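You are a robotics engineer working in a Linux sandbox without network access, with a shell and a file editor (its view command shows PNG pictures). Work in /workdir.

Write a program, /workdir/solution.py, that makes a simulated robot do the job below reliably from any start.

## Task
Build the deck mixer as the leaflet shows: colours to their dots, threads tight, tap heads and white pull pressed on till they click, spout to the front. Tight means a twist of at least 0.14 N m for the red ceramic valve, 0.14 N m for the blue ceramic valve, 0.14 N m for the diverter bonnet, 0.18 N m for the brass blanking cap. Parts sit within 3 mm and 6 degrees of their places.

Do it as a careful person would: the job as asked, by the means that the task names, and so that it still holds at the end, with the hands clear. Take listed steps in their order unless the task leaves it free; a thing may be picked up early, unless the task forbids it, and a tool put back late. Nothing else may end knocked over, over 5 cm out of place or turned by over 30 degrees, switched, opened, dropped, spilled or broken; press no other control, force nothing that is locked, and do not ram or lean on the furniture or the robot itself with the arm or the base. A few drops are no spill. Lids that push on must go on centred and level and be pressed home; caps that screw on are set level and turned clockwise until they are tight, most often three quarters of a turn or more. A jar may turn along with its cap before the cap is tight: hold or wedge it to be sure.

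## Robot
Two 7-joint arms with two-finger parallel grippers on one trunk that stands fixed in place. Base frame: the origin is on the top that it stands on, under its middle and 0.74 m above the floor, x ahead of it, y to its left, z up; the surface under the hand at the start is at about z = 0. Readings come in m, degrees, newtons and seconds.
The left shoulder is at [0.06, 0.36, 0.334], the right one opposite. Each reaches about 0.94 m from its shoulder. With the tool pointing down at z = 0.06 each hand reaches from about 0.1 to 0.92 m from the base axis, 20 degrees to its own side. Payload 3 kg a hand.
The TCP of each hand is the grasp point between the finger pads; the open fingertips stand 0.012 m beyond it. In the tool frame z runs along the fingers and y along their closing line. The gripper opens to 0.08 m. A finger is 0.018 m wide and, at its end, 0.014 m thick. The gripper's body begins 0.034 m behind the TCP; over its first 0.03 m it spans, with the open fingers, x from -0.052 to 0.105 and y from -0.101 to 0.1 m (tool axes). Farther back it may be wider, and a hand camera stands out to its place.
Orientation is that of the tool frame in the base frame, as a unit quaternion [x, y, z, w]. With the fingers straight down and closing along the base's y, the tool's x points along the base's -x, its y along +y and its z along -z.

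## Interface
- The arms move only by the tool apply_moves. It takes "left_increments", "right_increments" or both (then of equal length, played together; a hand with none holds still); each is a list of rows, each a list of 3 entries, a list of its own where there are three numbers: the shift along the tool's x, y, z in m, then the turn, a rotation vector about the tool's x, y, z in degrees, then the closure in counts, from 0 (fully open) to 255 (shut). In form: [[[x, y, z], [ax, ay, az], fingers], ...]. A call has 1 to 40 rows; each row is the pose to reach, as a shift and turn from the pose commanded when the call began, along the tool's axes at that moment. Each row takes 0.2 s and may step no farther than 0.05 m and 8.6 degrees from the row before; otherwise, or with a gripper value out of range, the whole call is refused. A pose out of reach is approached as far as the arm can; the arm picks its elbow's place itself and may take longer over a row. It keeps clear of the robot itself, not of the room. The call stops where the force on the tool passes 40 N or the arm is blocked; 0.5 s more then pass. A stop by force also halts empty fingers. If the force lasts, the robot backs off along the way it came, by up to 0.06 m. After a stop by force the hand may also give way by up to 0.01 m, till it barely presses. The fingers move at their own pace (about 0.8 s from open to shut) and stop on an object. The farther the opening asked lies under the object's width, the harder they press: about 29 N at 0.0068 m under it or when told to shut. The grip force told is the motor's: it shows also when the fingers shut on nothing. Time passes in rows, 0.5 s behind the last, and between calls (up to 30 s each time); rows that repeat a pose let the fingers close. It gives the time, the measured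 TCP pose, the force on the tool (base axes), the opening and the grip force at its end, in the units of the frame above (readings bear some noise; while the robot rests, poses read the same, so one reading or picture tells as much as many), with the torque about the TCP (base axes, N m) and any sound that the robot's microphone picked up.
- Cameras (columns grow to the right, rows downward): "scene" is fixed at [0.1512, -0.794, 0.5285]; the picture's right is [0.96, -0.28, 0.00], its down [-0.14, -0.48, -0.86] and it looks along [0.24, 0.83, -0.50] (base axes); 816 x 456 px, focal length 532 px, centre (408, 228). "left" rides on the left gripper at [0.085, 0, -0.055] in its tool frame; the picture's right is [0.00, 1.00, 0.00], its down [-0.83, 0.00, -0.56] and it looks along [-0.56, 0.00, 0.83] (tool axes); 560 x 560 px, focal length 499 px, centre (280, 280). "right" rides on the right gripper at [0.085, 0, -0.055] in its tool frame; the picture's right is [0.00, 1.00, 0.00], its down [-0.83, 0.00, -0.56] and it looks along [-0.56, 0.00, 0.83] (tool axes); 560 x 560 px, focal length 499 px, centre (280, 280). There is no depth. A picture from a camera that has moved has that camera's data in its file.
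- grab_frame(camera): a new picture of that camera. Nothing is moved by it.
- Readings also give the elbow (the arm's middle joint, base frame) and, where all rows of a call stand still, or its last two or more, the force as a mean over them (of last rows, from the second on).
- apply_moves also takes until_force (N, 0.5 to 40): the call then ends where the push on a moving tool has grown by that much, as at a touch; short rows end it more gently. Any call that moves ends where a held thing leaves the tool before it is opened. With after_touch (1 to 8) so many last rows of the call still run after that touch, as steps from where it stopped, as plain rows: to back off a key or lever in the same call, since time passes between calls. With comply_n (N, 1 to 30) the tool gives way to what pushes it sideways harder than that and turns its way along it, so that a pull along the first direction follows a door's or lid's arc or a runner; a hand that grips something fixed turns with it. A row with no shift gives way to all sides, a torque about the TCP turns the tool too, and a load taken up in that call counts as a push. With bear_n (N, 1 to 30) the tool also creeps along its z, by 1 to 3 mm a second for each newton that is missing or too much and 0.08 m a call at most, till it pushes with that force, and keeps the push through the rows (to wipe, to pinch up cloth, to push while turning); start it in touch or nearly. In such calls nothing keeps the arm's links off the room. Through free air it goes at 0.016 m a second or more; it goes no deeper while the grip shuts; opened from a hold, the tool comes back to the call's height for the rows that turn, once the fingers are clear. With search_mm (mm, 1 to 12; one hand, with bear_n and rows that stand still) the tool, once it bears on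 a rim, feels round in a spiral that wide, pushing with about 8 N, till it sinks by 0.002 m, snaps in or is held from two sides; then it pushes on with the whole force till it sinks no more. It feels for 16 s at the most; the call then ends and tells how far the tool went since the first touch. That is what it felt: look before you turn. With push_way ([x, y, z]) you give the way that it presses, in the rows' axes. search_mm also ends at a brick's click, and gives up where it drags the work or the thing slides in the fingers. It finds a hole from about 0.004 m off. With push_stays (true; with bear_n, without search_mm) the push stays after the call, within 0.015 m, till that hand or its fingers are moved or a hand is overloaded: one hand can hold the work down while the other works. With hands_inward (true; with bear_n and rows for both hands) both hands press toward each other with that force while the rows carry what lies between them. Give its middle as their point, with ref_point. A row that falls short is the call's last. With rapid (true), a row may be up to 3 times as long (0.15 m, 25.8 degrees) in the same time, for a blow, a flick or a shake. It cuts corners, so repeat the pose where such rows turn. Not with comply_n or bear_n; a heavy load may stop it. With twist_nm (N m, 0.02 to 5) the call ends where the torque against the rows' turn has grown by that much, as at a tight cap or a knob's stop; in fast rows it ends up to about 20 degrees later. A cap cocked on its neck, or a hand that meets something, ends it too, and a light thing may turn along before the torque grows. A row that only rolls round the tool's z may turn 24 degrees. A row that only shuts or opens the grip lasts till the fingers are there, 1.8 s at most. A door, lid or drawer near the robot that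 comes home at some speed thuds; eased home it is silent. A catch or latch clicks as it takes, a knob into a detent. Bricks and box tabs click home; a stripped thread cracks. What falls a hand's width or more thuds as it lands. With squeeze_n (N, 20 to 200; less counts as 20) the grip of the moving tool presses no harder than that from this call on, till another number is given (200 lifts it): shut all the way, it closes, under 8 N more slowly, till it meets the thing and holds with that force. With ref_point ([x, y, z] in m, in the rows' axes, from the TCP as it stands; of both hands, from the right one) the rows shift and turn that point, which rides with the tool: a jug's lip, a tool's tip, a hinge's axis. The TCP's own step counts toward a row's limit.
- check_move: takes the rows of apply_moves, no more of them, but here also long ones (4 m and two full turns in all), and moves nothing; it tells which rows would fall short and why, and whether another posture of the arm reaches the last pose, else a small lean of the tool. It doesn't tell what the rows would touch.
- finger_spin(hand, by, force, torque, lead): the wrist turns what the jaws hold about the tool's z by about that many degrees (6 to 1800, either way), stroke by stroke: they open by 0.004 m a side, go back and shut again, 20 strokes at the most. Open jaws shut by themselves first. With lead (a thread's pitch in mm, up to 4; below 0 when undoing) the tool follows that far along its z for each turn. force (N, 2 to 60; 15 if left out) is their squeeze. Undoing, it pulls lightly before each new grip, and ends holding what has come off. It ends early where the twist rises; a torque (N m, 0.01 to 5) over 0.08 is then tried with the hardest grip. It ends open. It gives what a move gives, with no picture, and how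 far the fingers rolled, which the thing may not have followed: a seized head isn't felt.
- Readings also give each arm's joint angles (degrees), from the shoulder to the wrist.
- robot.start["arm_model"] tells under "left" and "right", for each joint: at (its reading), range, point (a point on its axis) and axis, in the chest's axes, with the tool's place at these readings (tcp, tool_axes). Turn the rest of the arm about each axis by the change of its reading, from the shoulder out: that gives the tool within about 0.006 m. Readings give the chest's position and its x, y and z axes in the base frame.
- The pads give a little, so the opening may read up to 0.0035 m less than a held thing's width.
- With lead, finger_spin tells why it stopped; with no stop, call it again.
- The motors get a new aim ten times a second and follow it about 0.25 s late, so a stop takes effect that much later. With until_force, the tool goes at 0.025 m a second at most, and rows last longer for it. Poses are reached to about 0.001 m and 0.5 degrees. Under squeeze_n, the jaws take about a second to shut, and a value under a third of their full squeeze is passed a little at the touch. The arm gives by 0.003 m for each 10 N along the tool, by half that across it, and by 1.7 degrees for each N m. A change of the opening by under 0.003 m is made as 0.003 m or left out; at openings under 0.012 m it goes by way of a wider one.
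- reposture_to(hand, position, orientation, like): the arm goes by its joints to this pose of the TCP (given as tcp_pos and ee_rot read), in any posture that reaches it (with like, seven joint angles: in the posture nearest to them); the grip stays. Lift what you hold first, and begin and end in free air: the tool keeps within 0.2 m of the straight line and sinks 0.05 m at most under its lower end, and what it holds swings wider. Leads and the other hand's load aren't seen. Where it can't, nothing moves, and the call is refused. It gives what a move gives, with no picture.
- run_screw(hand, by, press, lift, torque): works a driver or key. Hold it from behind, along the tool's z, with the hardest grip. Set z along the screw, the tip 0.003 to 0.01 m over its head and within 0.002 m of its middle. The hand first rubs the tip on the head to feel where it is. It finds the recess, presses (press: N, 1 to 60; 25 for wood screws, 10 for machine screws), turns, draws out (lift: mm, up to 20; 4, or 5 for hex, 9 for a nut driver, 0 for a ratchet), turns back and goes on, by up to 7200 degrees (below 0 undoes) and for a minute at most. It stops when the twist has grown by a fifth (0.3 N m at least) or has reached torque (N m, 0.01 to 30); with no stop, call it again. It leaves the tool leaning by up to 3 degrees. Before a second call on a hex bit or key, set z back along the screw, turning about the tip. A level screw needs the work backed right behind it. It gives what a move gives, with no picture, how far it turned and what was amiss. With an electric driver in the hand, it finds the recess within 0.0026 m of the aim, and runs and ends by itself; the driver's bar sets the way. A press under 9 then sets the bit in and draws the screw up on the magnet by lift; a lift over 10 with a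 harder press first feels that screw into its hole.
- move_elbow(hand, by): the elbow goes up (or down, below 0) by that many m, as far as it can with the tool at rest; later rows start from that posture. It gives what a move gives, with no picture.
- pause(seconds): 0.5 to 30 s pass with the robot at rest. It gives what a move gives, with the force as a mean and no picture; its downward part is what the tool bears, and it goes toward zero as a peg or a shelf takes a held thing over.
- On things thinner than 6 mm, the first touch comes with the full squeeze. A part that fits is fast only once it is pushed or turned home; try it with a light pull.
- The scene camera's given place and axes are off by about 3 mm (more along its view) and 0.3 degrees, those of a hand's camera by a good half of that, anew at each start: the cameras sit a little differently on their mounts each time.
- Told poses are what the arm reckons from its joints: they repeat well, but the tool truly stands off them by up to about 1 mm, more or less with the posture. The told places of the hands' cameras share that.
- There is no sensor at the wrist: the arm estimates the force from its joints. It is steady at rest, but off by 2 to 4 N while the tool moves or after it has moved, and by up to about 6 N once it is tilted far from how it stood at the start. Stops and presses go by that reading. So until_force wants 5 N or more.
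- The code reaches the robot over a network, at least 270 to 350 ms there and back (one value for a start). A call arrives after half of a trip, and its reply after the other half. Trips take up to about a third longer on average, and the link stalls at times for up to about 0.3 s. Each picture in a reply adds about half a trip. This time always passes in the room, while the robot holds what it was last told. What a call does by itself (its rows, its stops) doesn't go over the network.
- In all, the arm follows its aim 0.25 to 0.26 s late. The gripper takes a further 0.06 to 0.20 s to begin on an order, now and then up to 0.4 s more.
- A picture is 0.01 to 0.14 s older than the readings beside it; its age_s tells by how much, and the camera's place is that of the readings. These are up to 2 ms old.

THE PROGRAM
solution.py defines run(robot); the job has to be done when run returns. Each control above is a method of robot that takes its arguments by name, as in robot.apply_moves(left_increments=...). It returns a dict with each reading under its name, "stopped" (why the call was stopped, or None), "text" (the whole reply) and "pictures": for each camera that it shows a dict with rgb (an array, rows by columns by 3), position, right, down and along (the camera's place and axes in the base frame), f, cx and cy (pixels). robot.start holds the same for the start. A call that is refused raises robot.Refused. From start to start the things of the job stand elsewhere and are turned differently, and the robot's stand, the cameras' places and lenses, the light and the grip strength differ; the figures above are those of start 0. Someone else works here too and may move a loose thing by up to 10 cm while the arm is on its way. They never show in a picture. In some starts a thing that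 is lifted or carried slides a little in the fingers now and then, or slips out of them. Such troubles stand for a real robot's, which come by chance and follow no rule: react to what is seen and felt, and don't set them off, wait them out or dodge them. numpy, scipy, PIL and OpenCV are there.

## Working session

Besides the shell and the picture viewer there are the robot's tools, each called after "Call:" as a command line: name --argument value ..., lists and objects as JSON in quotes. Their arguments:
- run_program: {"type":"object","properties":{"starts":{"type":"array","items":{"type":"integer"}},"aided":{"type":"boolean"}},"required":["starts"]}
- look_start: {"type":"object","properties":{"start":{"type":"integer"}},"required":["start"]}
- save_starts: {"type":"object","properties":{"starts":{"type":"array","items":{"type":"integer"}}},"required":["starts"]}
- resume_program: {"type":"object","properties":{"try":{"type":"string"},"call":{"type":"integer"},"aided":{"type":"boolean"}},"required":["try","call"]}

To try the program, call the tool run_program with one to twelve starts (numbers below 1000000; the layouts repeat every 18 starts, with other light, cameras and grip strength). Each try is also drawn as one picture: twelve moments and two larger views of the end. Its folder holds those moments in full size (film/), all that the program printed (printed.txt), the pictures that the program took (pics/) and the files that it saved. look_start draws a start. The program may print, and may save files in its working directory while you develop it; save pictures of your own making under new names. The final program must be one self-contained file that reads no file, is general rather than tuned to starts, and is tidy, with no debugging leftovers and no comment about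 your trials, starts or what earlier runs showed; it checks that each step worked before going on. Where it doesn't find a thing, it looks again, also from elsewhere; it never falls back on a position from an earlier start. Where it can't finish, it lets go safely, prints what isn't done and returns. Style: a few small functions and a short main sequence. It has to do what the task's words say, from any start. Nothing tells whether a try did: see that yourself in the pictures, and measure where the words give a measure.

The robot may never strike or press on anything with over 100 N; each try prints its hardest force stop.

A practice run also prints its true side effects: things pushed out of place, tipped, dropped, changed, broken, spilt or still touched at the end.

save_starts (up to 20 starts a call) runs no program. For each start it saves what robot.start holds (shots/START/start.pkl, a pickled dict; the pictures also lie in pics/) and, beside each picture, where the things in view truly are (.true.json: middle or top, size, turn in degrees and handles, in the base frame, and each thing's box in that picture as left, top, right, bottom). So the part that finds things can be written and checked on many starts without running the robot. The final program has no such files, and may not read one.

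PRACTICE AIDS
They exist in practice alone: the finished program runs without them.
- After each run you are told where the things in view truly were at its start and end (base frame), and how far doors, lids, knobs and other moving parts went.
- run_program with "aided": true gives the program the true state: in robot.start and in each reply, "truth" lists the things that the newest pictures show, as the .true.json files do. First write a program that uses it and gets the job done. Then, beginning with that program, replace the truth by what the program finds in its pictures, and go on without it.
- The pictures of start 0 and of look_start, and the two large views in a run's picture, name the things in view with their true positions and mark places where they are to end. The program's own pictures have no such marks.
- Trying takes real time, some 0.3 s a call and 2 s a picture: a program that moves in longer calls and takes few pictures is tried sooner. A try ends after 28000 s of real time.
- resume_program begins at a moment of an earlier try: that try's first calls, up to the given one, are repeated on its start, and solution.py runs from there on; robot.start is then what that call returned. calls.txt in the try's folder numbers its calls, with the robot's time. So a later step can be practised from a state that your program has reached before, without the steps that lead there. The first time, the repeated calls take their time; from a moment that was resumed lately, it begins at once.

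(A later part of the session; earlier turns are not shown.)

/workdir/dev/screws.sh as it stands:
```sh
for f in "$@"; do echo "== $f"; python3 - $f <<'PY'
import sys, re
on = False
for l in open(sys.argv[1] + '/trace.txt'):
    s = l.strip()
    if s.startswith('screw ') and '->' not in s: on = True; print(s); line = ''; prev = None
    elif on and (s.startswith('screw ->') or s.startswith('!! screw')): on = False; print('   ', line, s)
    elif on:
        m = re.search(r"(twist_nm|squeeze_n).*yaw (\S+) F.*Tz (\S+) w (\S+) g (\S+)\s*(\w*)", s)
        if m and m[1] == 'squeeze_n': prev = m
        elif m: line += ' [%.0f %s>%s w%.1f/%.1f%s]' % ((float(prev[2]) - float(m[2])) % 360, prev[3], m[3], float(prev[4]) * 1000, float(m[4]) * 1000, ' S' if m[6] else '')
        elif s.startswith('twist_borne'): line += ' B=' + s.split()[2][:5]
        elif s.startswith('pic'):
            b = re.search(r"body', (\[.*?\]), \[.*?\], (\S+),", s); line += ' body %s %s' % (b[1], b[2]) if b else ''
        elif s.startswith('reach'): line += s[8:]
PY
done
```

Call:
run_program --starts '[189,190,191,193,194,195,202,203,204,210,214,215]'

```text
start 189: the program ran to its end; ended at 3081 s after 1652 calls; force stops 0; side effects: none; picture: runs/039_start189/film.png
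truly, at the start (base frame, m): chrome mixer body middle [0.317, -0.195, 0.034], turned -90.0 degrees; black seat seal middle [0.172, -0.039, 0.005], turned 175.0 degrees; chrome shroud middle [0.194, 0.048, 0.023], turned 169.0 degrees; chrome shroud middle [0.399, -0.615, 0.019], turned 93.0 degrees; diverter piston middle [0.441, -0.169, 0.028], turned -158.0 degrees; green check valve middle [0.426, -0.288, 0.018], turned 92.0 degrees; swivel spout middle [0.391, -0.5, 0.068], turned -90.0 degrees; red ceramic valve middle [0.31, -0.57, 0.012], turned -5.0 degrees; red tap head middle [0.33, 0.09, 0.019], turned -90.0 degrees; blue ceramic valve middle [0.204, 0.124, 0.019], turned -161.0 degrees; blue tap head middle [0.255, -0.515, 0.019], turned -90.0 degrees; diverter bonnet middle [0.5, 0.053, 0.011], turned 55.0 degrees; white diverter pull middle [0.4, 0.12, 0.015], turned -124.0 degrees; brass blanking cap middle [0.424, -0.243, 0.017], turned 82.0 degrees; mixer leaflet middle [0.606, -0.224, 0.133], turned -92.0 degrees; green parts board middle [0.345, -0.195, 0.015], turned -90.0 degrees
truly, at the end (base frame, m): chrome mixer body middle [0.316, -0.196, 0.034], turned -90.0 degrees; chrome shroud middle [0.3, -0.095, 0.055], turned 19.0 degrees; chrome shroud middle [0.298, -0.295, 0.055], turned 172.0 degrees; diverter piston middle [0.342, -0.16, 0.057], turned -114.0 degrees; swivel spout middle [0.25, -0.196, 0.098], turned -90.0 degrees; red tap head middle [0.3, -0.096, 0.091], turned -75.0 degrees; blue tap head middle [0.299, -0.296, 0.091], turned 120.0 degrees; diverter bonnet middle [0.341, -0.16, 0.052], turned 53.0 degrees; white diverter pull middle [0.342, -0.16, 0.08], turned -95.0 degrees; brass blanking cap middle [0.341, -0.232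, 0.053], turned 118.0 degrees
chrome shroud: the chrome shroud is not in the fingers as it should be
swivel spout: no arm has a clear way to the mixer body
swivel spout: the fingers do not get to their place
swivel spout: no swivel spout is to be seen
swivel spout: the swivel spout does not go in
swivel spout: the swivel spout is not where it was
The mixer is built.

start 190: the program ran to its end; ended at 1846 s after 1051 calls; force stops 0; side effects: none; picture: runs/039_start190/film.png
truly, at the start (base frame, m): chrome mixer body middle [0.317, -0.095, 0.034], turned -90.0 degrees; black seat seal middle [0.287, 0.08, 0.011], turned 139.0 degrees; black seat seal middle [0.227, -0.489, 0.005], turned 85.0 degrees; chrome shroud middle [0.414, -0.508, 0.019], turned 18.0 degrees; diverter piston middle [0.397, -0.011, 0.028], turned 161.0 degrees; green check valve middle [0.412, -0.201, 0.018], turned 79.0 degrees; swivel spout middle [0.391, -0.4, 0.068], turned -90.0 degrees; red ceramic valve middle [0.255, -0.345, 0.029], turned -90.0 degrees; red tap head middle [0.33, 0.19, 0.019], turned -90.0 degrees; blue tap head middle [0.255, -0.415, 0.019], turned -90.0 degrees; diverter bonnet middle [0.407, 0.316, 0.008], turned 164.0 degrees; white diverter pull middle [0.415, 0.21, 0.015], turned -90.0 degrees; brass blanking cap middle [0.447, -0.286, 0.017], turned -53.0 degrees; mixer leaflet middle [0.616, -0.065, 0.133], turned -89.0 degrees; green parts board middle [0.345, -0.095, 0.015], turned -90.0 degrees
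truly, at the end (base frame, m): chrome mixer body middle [0.317, -0.095, 0.034], turned -91.0 degrees; chrome shroud middle [0.302, 0.006, 0.055], turned -135.0 degrees; chrome shroud middle [0.3, -0.194, 0.055], turned -31.0 degrees; diverter piston middle [0.343, -0.059, 0.057], turned -142.0 degrees; swivel spout middle [0.251, -0.093, 0.099], turned -91.0 degrees; red tap head middle [0.301, 0.006, 0.091], turned -166.0 degrees; blue tap head middle [0.299, -0.194, 0.091], turned 45.0 degrees; diverter bonnet middle [0.343, -0.059, 0.052], turned 104.0 degrees; white diverter pull middle [0.343, -0.059, 0.08], turned -90.0 degrees; brass blanking cap middle [0.342, -0.131, 0.053], turned -8.0 degrees
truly, parts that move: boot dryer key slides from 0 (shut) to 4 (open) mm: -0 at the start, -0 to -0 on the way, -0 at the end
chrome shroud: it slipped out of the fingers
The mixer is built.

start 191: the program ran to its end; ended at 2008 s after 1146 calls; force stops 0; side effects: none; picture: runs/039_start191/film.png
truly, at the start (base frame, m): chrome mixer body middle [0.316, -0.145, 0.034], turned -90.0 degrees; black seat seal middle [0.327, 0.048, 0.011], turned 19.0 degrees; black seat seal middle [0.255, -0.33, 0.011], turned -90.0 degrees; chrome shroud middle [0.33, -0.345, 0.025], turned -90.0 degrees; diverter piston middle [0.382, 0.015, 0.028], turned 20.0 degrees; green check valve middle [0.422, -0.028, 0.018], turned -118.0 degrees; swivel spout middle [0.391, -0.45, 0.068], turned -90.0 degrees; red ceramic valve middle [0.32, -0.524, 0.013], turned 180.0 degrees; red tap head middle [0.33, 0.14, 0.019], turned -90.0 degrees; blue ceramic valve middle [0.251, 0.171, 0.019], turned 132.0 degrees; blue tap head middle [0.255,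 -0.465, 0.019], turned -90.0 degrees; diverter bonnet middle [0.481, 0.122, 0.014], turned -100.0 degrees; white diverter pull middle [0.415, 0.16, 0.015], turned -90.0 degrees; brass blanking cap middle [0.43, -0.221, 0.017], turned -4.0 degrees; mixer leaflet middle [0.617, -0.1, 0.133], turned -90.0 degrees; green parts board middle [0.345, -0.145, 0.015], turned -90.0 degrees
truly, at the end (base frame, m): chrome mixer body middle [0.317, -0.145, 0.034], turned -91.0 degrees; chrome shroud middle [0.301, -0.045, 0.055], turned -114.0 degrees; chrome shroud middle [0.299, -0.244, 0.055], turned -45.0 degrees; swivel spout middle [0.251, -0.143, 0.099], turned -91.0 degrees; red tap head middle [0.301, -0.045, 0.091], turned -135.0 degrees; blue tap head middle [0.299, -0.245, 0.091], turned 179.0 degrees; diverter bonnet middle [0.342, -0.109, 0.052], turned -106.0 degrees; white diverter pull middle [0.342, -0.109, 0.08], turned -61.0 degrees; brass blanking cap middle [0.342, -0.181, 0.053], turned 47.0 degrees
blue ceramic valve: the blue ceramic valve is not where it was
The mixer is built.

start 193: the program ran to its end; ended at 2152 s after 1199 calls; force stops 0; side effects: none; picture: runs/039_start193/film.png
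truly, at the start (base frame, m): chrome mixer body middle [0.317, -0.195, 0.034], turned -90.0 degrees; black seat seal middle [0.174, -0.58, 0.005], turned -136.0 degrees; chrome shroud middle [0.383, -0.603, 0.019], turned -77.0 degrees; diverter piston middle [0.476, 0.012, 0.028], turned -170.0 degrees; green check valve middle [0.475, -0.089, 0.018], turned -153.0 degrees; swivel spout middle [0.391, -0.5, 0.068], turned -90.0 degrees; red ceramic valve middle [0.281, -0.59, 0.013], turned -86.0 degrees; red tap head middle [0.33, 0.09, 0.019], turned -90.0 degrees; blue ceramic valve middle [0.231, 0.125, 0.019], turned 28.0 degrees; blue tap head middle [0.255, -0.515, 0.019], turned -90.0 degrees; diverter bonnet middle [0.476, 0.163, 0.012], turned 167.0 degrees; white diverter pull middle [0.419, 0.072, 0.015], turned -34.0 degrees; brass blanking cap middle [0.436, -0.366, 0.017], turned -96.0 degrees; mixer leaflet middle [0.612, -0.111, 0.133], turned -89.0 degrees; green parts board middle [0.345, -0.195, 0.015], turned -90.0 degrees
truly, at the end (base frame, m): chrome mixer body middle [0.315, -0.194, 0.034], turned -91.0 degrees; chrome shroud middle [0.3, -0.094, 0.055], turned -41.0 degrees; chrome shroud middle [0.297, -0.293, 0.055], turned -91.0 degrees; diverter piston middle [0.341, -0.158, 0.057], turned 158.0 degrees; swivel spout middle [0.249, -0.194, 0.098], turned -91.0 degrees; red tap head middle [0.3, -0.093, 0.091], turned -60.0 degrees; blue tap head middle [0.297, -0.293, 0.091], turned 92.0 degrees; diverter bonnet middle [0.341, -0.158, 0.052], turned 152.0 degrees; white diverter pull middle [0.341, -0.158, 0.08], turned -20.0 degrees; brass blanking cap middle [0.34, -0.23, 0.053], turned -141.0 degrees
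truly, parts that move: boot dryer key slides from 0 (shut) to 4 (open) mm: -0 at the start, -0 to -0 on the way, -0 at the end
red ceramic valve: the red ceramic valve is not where it was
The mixer is built.

start 194: the program ran to its end; ended at 1826 s after 1025 calls; force stops 0; side effects: none; picture: runs/039_start194/film.png
truly, at the start (base frame, m): chrome mixer body middle [0.316, 0.105, 0.034], turned -90.0 degrees; black seat seal middle [0.26, 0.27, 0.011], turned 96.0 degrees; chrome shroud middle [0.19, 0.274, 0.022], turned 64.0 degrees; black seat seal middle [0.247, -0.293, 0.005], turned 159.0 degrees; chrome shroud middle [0.509, -0.232, 0.019], turned 88.0 degrees; diverter piston middle [0.466, 0.118, 0.028], turned 155.0 degrees; green check valve middle [0.441, -0.026, 0.018], turned -52.0 degrees; swivel spout middle [0.391, -0.2, 0.068], turned -90.0 degrees; red ceramic valve middle [0.255, -0.145, 0.029], turned -90.0 degrees; red tap head middle [0.33, 0.39, 0.019], turned -90.0 degrees; blue ceramic valve middle [0.257, 0.42, 0.019], turned 165.0 degrees; blue tap head middle [0.255, -0.215, 0.019], turned -90.0 degrees; diverter bonnet middle [0.434, 0.513, 0.008], turned -150.0 degrees; white diverter pull middle [0.415, 0.41, 0.015], turned -90.0 degrees; brass blanking cap middle [0.412, 0.028, 0.017], turned 151.0 degrees; mixer leaflet middle [0.614, 0.087, 0.133], turned -92.0 degrees
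truly, at the end (base frame, m): chrome mixer body middle [0.317, 0.105, 0.034], turned -90.0 degrees; chrome shroud middle [0.301, 0.205, 0.055], turned 139.0 degrees; chrome shroud middle [0.299, 0.004, 0.055], turned 75.0 degrees; diverter piston middle [0.343, 0.141, 0.057], turned 125.0 degrees; swivel spout middle [0.251, 0.106, 0.098], turned -90.0 degrees; red tap head middle [0.301, 0.205, 0.091], turned -164.0 degrees; blue tap head middle [0.3, 0.005, 0.091], turned 7.0 degrees; diverter bonnet middle [0.343, 0.141, 0.052], turned 179.0 degrees; white diverter pull middle [0.343, 0.141, 0.08], turned -136.0 degrees; brass blanking cap middle [0.342, 0.069, 0.053], turned 143.0 degrees
blue tap head: it slipped out of the fingers
The mixer is built.

start 195: the program ran to its end; ended at 1784 s after 1003 calls; force stops 0; side effects: none; picture: runs/039_start195/film.png
truly, at the start (base frame, m): chrome mixer body middle [0.304, -0.104, 0.034], turned -90.0 degrees; chrome shroud middle [0.32, 0.078, 0.025], turned 73.0 degrees; black seat seal middle [0.243, -0.289, 0.011], turned -90.0 degrees; chrome shroud middle [0.4, -0.509, 0.019], turned -64.0 degrees; diverter piston middle [0.46, 0.113, 0.028], turned -149.0 degrees; green check valve middle [0.4, -0.156, 0.018], turned 97.0 degrees; swivel spout middle [0.38, -0.408, 0.068], turned -90.0 degrees; red ceramic valve middle [0.243, -0.354, 0.029], turned -90.0 degrees; red tap head middle [0.315, 0.181, 0.019], turned -90.0 degrees; blue tap head middle [0.244, -0.424, 0.019], turned -90.0 degrees; diverter bonnet middle [0.477, 0.223, 0.012], turned -141.0 degrees; white diverter pull middle [0.4, 0.202, 0.015], turned -90.0 degrees; brass blanking cap middle [0.463, -0.203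, 0.017], turned 119.0 degrees; mixer leaflet middle [0.611, -0.12, 0.133], turned -90.0 degrees; green parts board middle [0.332, -0.103, 0.015], turned -90.0 degrees
truly, at the end (base frame, m): chrome mixer body middle [0.303, -0.103, 0.034], turned -90.0 degrees; chrome shroud middle [0.286, -0.003, 0.055], turned 133.0 degrees; chrome shroud middle [0.286, -0.204, 0.055], turned 57.0 degrees; swivel spout middle [0.237, -0.104, 0.098], turned -90.0 degrees; red tap head middle [0.286, -0.003, 0.091], turned -164.0 degrees; blue tap head middle [0.286, -0.203, 0.091], turned 58.0 degrees; diverter bonnet middle [0.328, -0.068, 0.052], turned -142.0 degrees; white diverter pull middle [0.328, -0.068, 0.08], turned -61.0 degrees; brass blanking cap middle [0.328, -0.14, 0.053], turned 94.0 degrees
truly, parts that move: boot dryer key slides from 0 (shut) to 4 (open) mm: -0 at the start, -0 to -0 on the way, -0 at the end
The mixer is built.

start 202: the program ran to its end; ended at 2027 s after 1080 calls; force stops 0; side effects: none; picture: runs/039_start202/film.png
truly, at the start (base frame, m): chrome mixer body middle [0.266, -0.045, 0.034], turned -90.0 degrees; black seat seal middle [0.179, 0.165, 0.011], turned -172.0 degrees; chrome shroud middle [0.264, 0.159, 0.025], turned 33.0 degrees; black seat seal middle [0.205, -0.23, 0.011], turned -90.0 degrees; chrome shroud middle [0.389, -0.282, 0.025], turned 15.0 degrees; diverter piston middle [0.375, -0.101, 0.028], turned -24.0 degrees; green check valve middle [0.405, -0.209, 0.018], turned 37.0 degrees; swivel spout middle [0.341, -0.35, 0.068], turned -90.0 degrees; red ceramic valve middle [0.328, -0.463, 0.013], turned 151.0 degrees; red tap head middle [0.28, 0.24, 0.019],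 turned -90.0 degrees; blue ceramic valve middle [0.183, 0.301, 0.019], turned 126.0 degrees; blue tap head middle [0.205, -0.365, 0.019], turned -90.0 degrees; diverter bonnet middle [0.447, 0.226, 0.012], turned 116.0 degrees; white diverter pull middle [0.385, 0.24, 0.015], turned -176.0 degrees; brass blanking cap middle [0.365, 0.039, 0.017], turned 42.0 degrees; mixer leaflet middle [0.559, -0.05, 0.133], turned -89.0 degrees
truly, at the end (base frame, m): chrome mixer body middle [0.266, -0.044, 0.034], turned -90.0 degrees; chrome shroud middle [0.251, 0.056, 0.055], turned -27.0 degrees; chrome shroud middle [0.249, -0.145, 0.055], turned 135.0 degrees; diverter piston middle [0.292, -0.008, 0.057], turned 81.0 degrees; swivel spout middle [0.201, -0.043, 0.098], turned -91.0 degrees; red tap head middle [0.251, 0.056, 0.091], turned -165.0 degrees; blue tap head middle [0.249, -0.144, 0.091], turned 91.0 degrees; diverter bonnet middle [0.292, -0.009, 0.052], turned 118.0 degrees; white diverter pull middle [0.292, -0.008, 0.08], turned 122.0 degrees; brass blanking cap middle [0.292, -0.081, 0.053], turned 149.0 degrees
The mixer is built.

start 203: the program ran to its end; ended at 1910 s after 1077 calls; force stops 0; side effects: none; picture: runs/039_start203/film.png
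truly, at the start (base frame, m): chrome mixer body middle [0.316, 0.005, 0.034], turned -90.0 degrees; black seat seal middle [0.279, 0.209, 0.011], turned 57.0 degrees; chrome shroud middle [0.178, 0.221, 0.019], turned -13.0 degrees; black seat seal middle [0.255, -0.18, 0.011], turned -90.0 degrees; chrome shroud middle [0.44, -0.425, 0.019], turned 71.0 degrees; diverter piston middle [0.43, 0.124, 0.028], turned -109.0 degrees; green check valve middle [0.407, -0.106, 0.018], turned 81.0 degrees; swivel spout middle [0.391, -0.3, 0.068], turned -90.0 degrees; red ceramic valve middle [0.252, -0.389, 0.013], turned -111.0 degrees; red tap head middle [0.33, 0.29, 0.019], turned -90.0 degrees; blue ceramic valve middle [0.182, 0.3, 0.013], turned -100.0 degrees; blue tap head middle [0.255, -0.315, 0.019], turned -90.0 degrees; diverter bonnet middle [0.384, 0.436, 0.008], turned -112.0 degrees; white diverter pull middle [0.415, 0.31, 0.015], turned -90.0 degrees; brass blanking cap middle [0.453, -0.005, 0.017], turned -75.0 degrees; mixer leaflet middle [0.605, 0.0, 0.133], turned -91.0 degrees
truly, at the end (base frame, m): chrome mixer body middle [0.316, 0.005, 0.034], turned -91.0 degrees; chrome shroud middle [0.301, 0.105, 0.055], turned -118.0 degrees; chrome shroud middle [0.299, -0.095, 0.055], turned 102.0 degrees; swivel spout middle [0.251, 0.007, 0.098], turned -91.0 degrees; red ceramic valve middle [0.301, 0.105, 0.069], turned -121.0 degrees; red tap head middle [0.301, 0.105, 0.092], turned -148.0 degrees; blue tap head middle [0.299, -0.095, 0.091], turned 31.0 degrees; diverter bonnet middle [0.342, 0.041, 0.052], turned -154.0 degrees; white diverter pull middle [0.343, 0.041, 0.08], turned -105.0 degrees; brass blanking cap middle [0.342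, -0.031, 0.053], turned -131.0 degrees
The mixer is built.

start 204: the program ran to its end; ended at 2265 s after 1230 calls; force stops 0; side effects: none; picture: runs/039_start204/film.png
truly, at the start (base frame, m): chrome mixer body middle [0.266, 0.055, 0.034], turned -90.0 degrees; chrome shroud middle [0.201, 0.267, 0.025], turned 179.0 degrees; black seat seal middle [0.205, -0.13, 0.011], turned -90.0 degrees; chrome shroud middle [0.28, -0.145, 0.025], turned -90.0 degrees; diverter piston middle [0.325, 0.223, 0.028], turned -15.0 degrees; green check valve middle [0.382, 0.091, 0.018], turned -147.0 degrees; swivel spout middle [0.341, -0.25, 0.068], turned -90.0 degrees; red ceramic valve middle [0.205, -0.195, 0.029], turned -90.0 degrees; red tap head middle [0.28, 0.34, 0.019], turned -90.0 degrees; blue ceramic valve middle [0.177, 0.359, 0.019], turned -45.0 degrees; blue tap head middle [0.205, -0.265, 0.019], turned -90.0 degrees; diverter bonnet middle [0.461, 0.326, 0.008], turned 75.0 degrees; white diverter pull middle [0.365, 0.36, 0.015], turned -90.0 degrees; brass blanking cap middle [0.409, -0.123, 0.017], turned -26.0 degrees; mixer leaflet middle [0.557, 0.009, 0.133], turned -89.0 degrees
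truly, at the end (base frame, m): chrome mixer body middle [0.267, 0.055, 0.034], turned -91.0 degrees; chrome shroud middle [0.252, 0.156, 0.055], turned 89.0 degrees; chrome shroud middle [0.25, -0.045, 0.055], turned -45.0 degrees; diverter piston middle [0.292, 0.091, 0.057], turned -90.0 degrees; swivel spout middle [0.201, 0.055, 0.098], turned -90.0 degrees; red tap head middle [0.251, 0.156, 0.091], turned 161.0 degrees; blue tap head middle [0.249, -0.044, 0.091], turned 16.0 degrees; diverter bonnet middle [0.293, 0.091, 0.052], turned 105.0 degrees; white diverter pull middle [0.292, 0.091, 0.08], turned -135.0 degrees; brass blanking cap middle [0.292, 0.019, 0.053], turned -85.0 degrees
blue ceramic valve: the blue ceramic valve is not in the fingers as it should be
diverter bonnet: it slipped out of the fingers
The mixer is built.

start 210: the program ran to its end; ended at 1932 s after 1051 calls; force stops 0; side effects: none; picture: runs/039_start210/film.png
truly, at the start (base frame, m): chrome mixer body middle [0.266, -0.045, 0.034], turned -90.0 degrees; black seat seal middle [0.164, 0.127, 0.011], turned -123.0 degrees; chrome shroud middle [0.227, 0.14, 0.025], turned 36.0 degrees; black seat seal middle [0.205, -0.23, 0.011], turned -90.0 degrees; chrome shroud middle [0.28, -0.245, 0.025], turned -90.0 degrees; diverter piston middle [0.431, -0.173, 0.028], turned -25.0 degrees; green check valve middle [0.31, 0.114, 0.018], turned 18.0 degrees; swivel spout middle [0.341, -0.35, 0.068], turned -90.0 degrees; red ceramic valve middle [0.205, -0.295, 0.029], turned -90.0 degrees; red tap head middle [0.28, 0.24, 0.019], turned -90.0 degrees; blue ceramic valve middle [0.195, 0.297, 0.019], turned -124.0 degrees; blue tap head middle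 [0.205, -0.365, 0.019], turned -90.0 degrees; diverter bonnet middle [0.283, 0.372, 0.008], turned -142.0 degrees; white diverter pull middle [0.365, 0.26, 0.015], turned -90.0 degrees; brass blanking cap middle [0.401, -0.064, 0.017], turned -158.0 degrees; mixer leaflet middle [0.56, -0.045, 0.133], turned -90.0 degrees
truly, at the end (base frame, m): chrome mixer body middle [0.266, -0.045, 0.034], turned -90.0 degrees; chrome shroud middle [0.251, 0.056, 0.055], turned -40.0 degrees; chrome shroud middle [0.249, -0.145, 0.055], turned 15.0 degrees; diverter piston middle [0.292, -0.009, 0.057], turned -10.0 degrees; swivel spout middle [0.2, -0.044, 0.098], turned -90.0 degrees; red tap head middle [0.25, 0.055, 0.091], turned 165.0 degrees; blue tap head middle [0.249, -0.145, 0.091], turned 88.0 degrees; diverter bonnet middle [0.292, -0.009, 0.052], turned 112.0 degrees; white diverter pull middle [0.292, -0.009, 0.08], turned -120.0 degrees; brass blanking cap middle [0.292, -0.081, 0.053], turned -157.0 degrees
The mixer is built.

start 214: the program ran to its end; ended at 2017 s after 1121 calls; force stops 0; side effects: none; picture: runs/039_start214/film.png
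truly, at the start (base frame, m): chrome mixer body middle [0.317, -0.195, 0.034], turned -90.0 degrees; chrome shroud middle [0.192, 0.039, 0.022], turned -76.0 degrees; black seat seal middle [0.187, -0.579, 0.005], turned -58.0 degrees; chrome shroud middle [0.352, -0.611, 0.019], turned -37.0 degrees; diverter piston middle [0.472, -0.007, 0.028], turned 109.0 degrees; green check valve middle [0.404, -0.2, 0.018], turned -95.0 degrees; swivel spout middle [0.391, -0.5, 0.068], turned -90.0 degrees; red ceramic valve middle [0.255, -0.445, 0.029], turned -90.0 degrees; red tap head middle [0.33, 0.09, 0.019], turned -90.0 degrees; blue ceramic valve middle [0.236, 0.167, 0.013], turned -7.0 degrees; blue tap head middle [0.255, -0.515, 0.019], turned -90.0 degrees; diverter bonnet middle [0.44, 0.233, 0.008], turned 145.0 degrees; white diverter pull middle [0.415, 0.12, 0.015], turned -27.0 degrees; brass blanking cap middle [0.463, -0.162, 0.017], turned 17.0 degrees; mixer leaflet middle [0.613, -0.198, 0.133], turned -93.0 degrees; green parts board middle [0.345, -0.195, 0.015], turned -90.0 degrees
truly, at the end (base frame, m): chrome mixer body middle [0.317, -0.195, 0.034], turned -90.0 degrees; chrome shroud middle [0.302, -0.095, 0.055], turned 179.0 degrees; chrome shroud middle [0.3, -0.295, 0.055], turned 97.0 degrees; diverter piston middle [0.343, -0.16, 0.057], turned 150.0 degrees; swivel spout middle [0.251, -0.195, 0.098], turned -91.0 degrees; red tap head middle [0.301, -0.095, 0.091], turned -76.0 degrees; blue tap head middle [0.3, -0.295, 0.091], turned 165.0 degrees; diverter bonnet middle [0.343, -0.16, 0.052], turned 162.0 degrees; white diverter pull middle [0.343, -0.16, 0.08], turned 18.0 degrees; brass blanking cap middle [0.342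, -0.232, 0.053], turned 15.0 degrees
The mixer is built.

start 215: the program ran to its end; ended at 2406 s after 1293 calls; force stops 0; side effects: none; picture: runs/039_start215/film.png
truly, at the start (base frame, m): chrome mixer body middle [0.307, -0.106, 0.034], turned -89.0 degrees; black seat seal middle [0.188, 0.089, 0.009], turned 62.0 degrees; chrome shroud middle [0.317, 0.094, 0.025], turned -89.0 degrees; black seat seal middle [0.249, -0.292, 0.011], turned -89.0 degrees; chrome shroud middle [0.494, -0.398, 0.022], turned 94.0 degrees; diverter piston middle [0.501, 0.011, 0.015], turned -100.0 degrees; green check valve middle [0.493, -0.299, 0.007], turned 105.0 degrees; swivel spout middle [0.388, -0.409, 0.068], turned -89.0 degrees; red ceramic valve middle [0.251, -0.357, 0.029], turned -89.0 degrees; red tap head middle [0.315, 0.179, 0.019], turned -89.0 degrees; blue ceramic valve middle [0.196, 0.191, 0.019], turned -107.0 degrees; blue tap head middle [0.252, -0.427, 0.019], turned -89.0 degrees; diverter bonnet middle [0.327, 0.344, 0.008], turned 21.0 degrees; white diverter pull middle [0.399, 0.201, 0.015], turned -89.0 degrees; brass blanking cap middle [0.444, -0.059, 0.017], turned 163.0 degrees; mixer leaflet middle [0.612, -0.041, 0.133], turned -87.0 degrees
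truly, at the end (base frame, m): chrome mixer body middle [0.305, -0.104, 0.034], turned -89.0 degrees; chrome shroud middle [0.287, -0.005, 0.055], turned -44.0 degrees; chrome shroud middle [0.291, -0.205, 0.055], turned 4.0 degrees; swivel spout middle [0.239, -0.105, 0.098], turned -89.0 degrees; red tap head middle [0.286, -0.005, 0.091], turned -134.0 degrees; blue tap head middle [0.291, -0.205, 0.091], turned 1.0 degrees; diverter bonnet middle [0.33, -0.068, 0.052], turned -47.0 degrees; white diverter pull middle [0.33, -0.068, 0.08], turned -104.0 degrees; brass blanking cap middle [0.331, -0.14, 0.053], turned 164.0 degrees
truly, parts that move: boot dryer key slides from 0 (shut) to 4 (open) mm: -0 at the start, -0 to -0 on the way, -0 at the end
blue ceramic valve: it slipped out of the fingers
The mixer is built.
```

```bash
cd /workdir; cp -r src dev/old/src_039; sh dev/screws.sh runs/039_* 2>&1 | cut -c1-200 | head -70; for d in runs/039_*; do echo $d $(grep -c -i snap $d/trace.txt) $(grep -ci crack $d/trace.txt) $(tail -1 $d/trace.txt); done
```

```text
== runs/039_start189
screw red ceramic valve@(0, 100) t445
     <c2 left p [298.9 -94.6  69.6] yaw 36 lean 0> [ 63.  14.  -1. 135.   0.  31.  98.] cpu 3.2 [120 -0.09>0.05 w28.2/26.7] [120 -0.04>-0.03 w26.7/26.7] [120 -0.11>0.02 w26.7/26.7] [120 0.03>-0.04 w26
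screw blue ceramic valve@(0, -100) t782
     <c8 left p [ 299.2 -294.4   69.5] yaw -18 lean 0> [ 47.  44.  29.  91. -25.  52.  66.] cpu 4.8 [120 -0.05>-0.03 w28.8/28.8] [120 0.06>0.02 w28.8/28.8] [120 0.09>-0.03 w28.8/26.7] [120 -0.11>0.05 
screw diverter bonnet@(42, 36) t1072
     <c14 left p [ 340.5 -158.4   64.8] yaw -78 lean 0> [ 56.  24.   6. 119.  -4.  37. -14.] cpu 3.7 [120 -0.03>-0.06 w35.0/35.0] [120 -0.06>-0.07 w35.0/34.7] [121 0.01>0.06 w34.7/34.7] [120 -0.06>0.0
screw brass blanking cap@(42, -36) t1264
     <c4 left p [ 340.5 -230.7   66.6] yaw 24 lean 0> [ 69.  33.  -5. 104.   4.  43.  86.] cpu 3.3 [120 -0.09>-0.02 w33.5/33.5] [120 -0.06>0.04 w33.5/33.5] [120 0.01>-0.05 w33.2/33.2] [120 -0.02>-0.06
== runs/039_start190
screw red ceramic valve@(0, 100) t293
     <c2 left p [300.1   5.3  69.1] yaw 42 lean 0> [ 48.   3.   8. 151.  -1.  26.  98.] cpu 3.2 [120 0.09>0.01 w29.0/29.0] [120 0.06>0.01 w29.0/29.0] [120 0.03>0.16 w29.0/28.7] [120 -0.05>-0.07 w28.7/
screw blue ceramic valve@(0, -100) t498
     <c2 left p [ 300.  -194.4   69.1] yaw 36 lean 0> [ 73.  26.  -7. 115.   4.  39. 100.] cpu 3.5 [120 -0.05>-0.06 w30.2/29.9] [120 0.02>-0.01 w29.9/29.3] [120 -0.03>0.06 w29.3/26.7] [120 0.01>-0.1 w
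screw diverter bonnet@(42, 36) t825
     <c4 right p [343.  -58.3  65.1] yaw 102 lean 0> [ 44.   2.   3. 154.  -0.  24. -55.] cpu 2.8 [120 -0.07>0.17 w35.7/35.7] B=0.004 [120 0.07>0.05 w35.4/35.4] [120 0.01>0.0 w35.4/35.4] [120 0.08>0.1
screw brass blanking cap@(42, -36) t1058
     <c4 left p [ 341.3 -130.3   66.7] yaw 24 lean 0> [ 68.  21.  -7. 124.   5.  36.  81.] cpu 3.7 [120 -0.06>0.03 w33.6/33.6] [120 0.05>-0.05 w33.3/33.3] [120 -0.13>0.05 w33.3/33.3] B=0.112 [120 -0.0
== runs/039_start191
screw red ceramic valve@(0, 100) t373
     <c2 left p [300.4 -46.6  69.6] yaw 42 lean 0> [ 62.   8.  -2. 143.   1.  29. 101.] cpu 3.1 [120 -0.07>0.16 w26.7/26.7] B=0.118 [120 -0.15>-0.07 w27.8/26.7] [120 -0.17>-0.08 w26.7/26.7] [120 0.01>
screw blue ceramic valve@(0, -100) t775
     <c4 left p [ 300.2 -246.1   68.8] yaw 24 lean 0> [ 63.  33.   5. 104.  -5.  44.  95.] cpu 4.5 [120 -0.06>-0.05 w30.5/30.5] [120 -0.06>-0.16 w30.0/30.0] [120 0.04>-0.11 w29.7/29.7] [120 -0.11>-0.1
screw diverter bonnet@(42, 36) t1060
     <c14 left p [ 342.7 -110.7   64.4] yaw -78 lean 0> [ 57.  19.   2. 128.  -1.  34. -18.] cpu 3.6 [120 -0.15>-0.12 w35.6/35.6] [120 -0.01>-0.12 w35.4/35.6] [120 -0.04>-0.19 w35.4/35.4] [120 -0.17>-
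screw brass blanking cap@(42, -36) t1260
     <c4 left p [ 342.3 -182.4   66.1] yaw 24 lean 0> [ 70.  27.  -7. 114.   5.  39.  84.] cpu 3.6 [76 -0.2>0.05 w33.2/33.2 S] B=0.09 [104 -0.22>-0.18 w32.9/32.9] [120 0.02>-0.04 w32.9/32.9] [120 0.08
== runs/039_start193
screw red ceramic valve@(0, 100) t517
     <c2 left p [300.5 -94.4  69.3] yaw 36 lean 0> [ 69.  14.  -6. 135.   4.  31.  95.] cpu 3.0 [120 0.02>0.09 w26.7/26.7] [120 -0.1>0.01 w26.7/26.7] [120 -0.01>-0.08 w26.7/26.7] [120 -0.12>-0.01 w26.
screw blue ceramic valve@(0, -100) t771
     <c8 left p [ 299.  -293.    69.6] yaw -18 lean 0> [ 46.  44.  30.  90. -26.  53.  66.] cpu 5.1 [120 -0.03>-0.07 w29.6/29.6] [120 -0.15>-0.08 w29.6/29.6] [120 0.03>-0.16 w29.6/29.6] [120 -0.05>-0.
screw diverter bonnet@(42, 36) t1115
     <c14 left p [ 342.  -157.2   64.5] yaw -78 lean 0> [ 52.  24.   9. 119.  -6.  37. -12.] cpu 3.2 [120 -0.08>-0.06 w35.1/34.5] [120 -0.02>0.01 w34.5/34.5] [120 0.0>-0.03 w34.5/34.5] [120 -0.13>0.1 
screw brass blanking cap@(42, -36) t1384
     <c4 left p [ 339.7 -230.    66.5] yaw 24 lean 0> [ 66.  33.  -1. 104.   1.  44.  88.] cpu 3.5 [120 0.13>-0.06 w33.3/33.3] [120 -0.11>0.01 w33.3/33.3] [120 -0.04>0.0 w33.3/33.3] [120 0.0>-0.02 w33
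== runs/039_start194
screw red ceramic valve@(0, 100) t242
     <c3 right p [300.9 205.3  69.6] yaw 90 lean 0> [ 60.  27.   7. 114.  -5.  39. -19.] cpu 3.8 [120 -0.01>0.03 w29.4/29.4] [120 -0.01>0.03 w29.4/29.4] [119 -0.11>0.03 w29.4/29.4] [120 0.05>-0.07 w29
screw blue ceramic valve@(0, -100) t519
     <c2 right p [301.2   5.1  69.2] yaw 78 lean 0> [ 51.   4.   6. 150.  -1.  26. -21.] cpu 3.1 [120 -0.01>0.06 w26.7/26.7] [120 -0.01>-0.01 w26.7/26.7] [120 -0.09>0.0 w26.7/26.7] [121 0.03>-0.04 w26
screw diverter bonnet@(42, 36) t794
     <c4 right p [343.  141.   65.3] yaw 102 lean 0> [ 60.  22.   0. 122.  -0.  36. -42.] cpu 3.4 [120 0.1>0.04 w34.5/34.5] [120 0.01>0.11 w34.5/34.5] [120 0.01>0.04 w34.5/34.5] [120 0.06>0.08 w34.5/3
screw brass blanking cap@(42, -36) t985
     <c4 left p [343.1  69.1  67.2] yaw 24 lean 0> [ 49.   0.  -3. 155.  -0.  25.  70.] cpu 3.9 [120 -0.09>-0.02 w33.1/33.1] [15 -0.16>0.24 w33.4/33.4 S] B=0.058 [105 -0.03>0.08 w32.9/32.9] [19 -0.3>-
== runs/039_start195
screw red ceramic valve@(0, 100) t233
     <c2 left p [286.4  -4.1  69.2] yaw 42 lean 0> [ 53.   3.   5. 151.  -1.  26. 101.] cpu 3.1 [120 0.13>0.1 w28.8/28.8] [80 -0.03>0.19 w28.8/28.8 S] B=0.182 [100 -0.03>0.09 w29.8/29.8] [120 0.05>0.1
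screw blue ceramic valve@(0, -100) t567
     <c2 left p [ 287.9 -203.9   69.1] yaw 36 lean 0> [ 77.  26.  -9. 114.   7.  40.  99.] cpu 3.7 [120 0.03>0.04 w30.4/30.4] [120 0.13>0.01 w30.4/30.4] [121 0.07>0.05 w30.4/30.4] [89 0.02>0.13 w30.4/
screw diverter bonnet@(42, 36) t856
     <c4 right p [328.4 -67.4  64.7] yaw 102 lean 0> [ 31.  -0.  16. 157.  -0.  23. -54.] cpu 3.1 [120 0.13>0.03 w35.5/35.5] [120 0.04>-0.05 w35.5/35.5] [120 0.08>0.13 w35.5/35.5] [120 0.07>-0.04 w35.
screw brass blanking cap@(42, -36) t1046
     <c4 left p [ 329.2 -139.8   66.6] yaw 24 lean 0> [ 62.  21.  -1. 124.  -0.  35.  86.] cpu 3.9 [120 0.14>0.09 w33.3/33.3] [36 -0.12>-0.01 w33.3/33.3 S] B=0.036 [84 0.27>0.08 w33.6/33.6] [120 0.08>
== runs/039_start202
screw red ceramic valve@(0, 100) t396
     <c2 right p [249.8  55.1  69.3] yaw 84 lean 0> [ 58.   6.   7. 146.  -2.  27. -17.] cpu 3.8 [120 0.22>0.16 w26.7/26.7] [120 0.1>0.22 w26.7/26.7] [120 0.04>0.04 w26.7/26.7] [120 0.12>-0.05 w26.7/2
screw blue ceramic valve@(0, -100) t726
     <c3 left p [ 249.9 -145.    69.2] yaw 30 lean 0> [ 72.  17.  -2. 130.   1.  33.  98.] cpu 3.5 [120 0.01>-0.07 w29.5/29.4] [120 -0.17>-0.08 w29.3/28.6] [120 -0.17>-0.14 w28.5/26.7] [120 0.02>0.1 w
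screw diverter bonnet@(42, 36) t1071
     <c4 right p [291.9  -7.8  64.7] yaw 102 lean 0> [ 34.   3.  22. 152.  -3.  25. -44.] cpu 3.7 [120 0.14>0.07 w34.6/34.6] [120 0.07>0.14 w34.6/34.6] [120 0.12>0.25 w34.6/34.6] [120 0.14>0.01 w34.6/
screw brass blanking cap@(42, -36) t1286
     <c4 left p [291.8 -80.3  66.8] yaw 24 lean 0> [ 64.  12.  -2. 138.   1.  30.  85.] cpu 3.5 [120 -0.06>0.07 w33.4/33.4] [120 -0.04>-0.07 w33.3/33.3] [120 -0.03>0.04 w33.4/33.4] [120 -0.13>-0.1 w33
== runs/039_start203
screw red ceramic valve@(0, 100) t351
     <c2 right p [300.9 105.   69.6] yaw 84 lean 0> [ 53.  15.   9. 133.  -4.  33. -18.] cpu 3.6 [120 0.03>0.08 w30.2/30.2] [120 0.03>-0.15 w30.2/30.2] [120 -0.05>-0.12 w30.2/30.2] [119 -0.02>0.15 w30
screw blue ceramic valve@(0, -100) t731
     <c2 left p [300.1 -94.9  68.6] yaw 36 lean 0> [ 68.  14.  -6. 134.   2.  32.  97.] cpu 3.0 [120 -0.18>-0.03 w26.7/26.5] [120 -0.06>0.02 w26.5/26.5] [120 -0.03>-0.21 w26.5/26.5] [120 -0.03>-0.02 w
screw diverter bonnet@(42, 36) t1000
     <c4 right p [342.4  40.5  63.7] yaw 102 lean 0> [ 28.  13.  26. 139. -12.  29. -38.] cpu 3.2 [120 -0.01>0.1 w34.6/34.6] [120 0.07>0.07 w34.4/34.4] [120 0.14>0.09 w34.4/34.4] [120 0.02>0.19 w34.4/
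runs/039_start189 3 0 END clock 3080.6 calls 1556 pics 283 cpu 422 real 3591
runs/039_start190 3 0 END clock 1846.0 calls 993 pics 129 cpu 183 real 2308
runs/039_start191 3 0 END clock 2007.9 calls 1080 pics 148 cpu 230 real 2496
runs/039_start193 3 0 END clock 2151.5 calls 1127 pics 149 cpu 258 real 2656
runs/039_start194 3 0 END clock 1826.2 calls 967 pics 133 cpu 169 real 2285
runs/039_start195 3 0 END clock 1783.6 calls 942 pics 120 cpu 176 real 2192
runs/039_start202 3 0 END clock 2027.0 calls 1006 pics 125 cpu 263 real 2575
runs/039_start203 3 0 END clock 1909.5 calls 1016 pics 118 cpu 177 real 2405
runs/039_start204 3 0 END clock 2265.0 calls 1162 pics 161 cpu 314 real 2806
runs/039_start210 3 0 END clock 1931.8 calls 988 pics 116 cpu 204 real 2454
runs/039_start214 3 0 END clock 2017.2 calls 1054 pics 123 cpu 218 real 2531
runs/039_start215 3 0 END clock 2405.4 calls 1214 pics 164 cpu 290 real 2866
```

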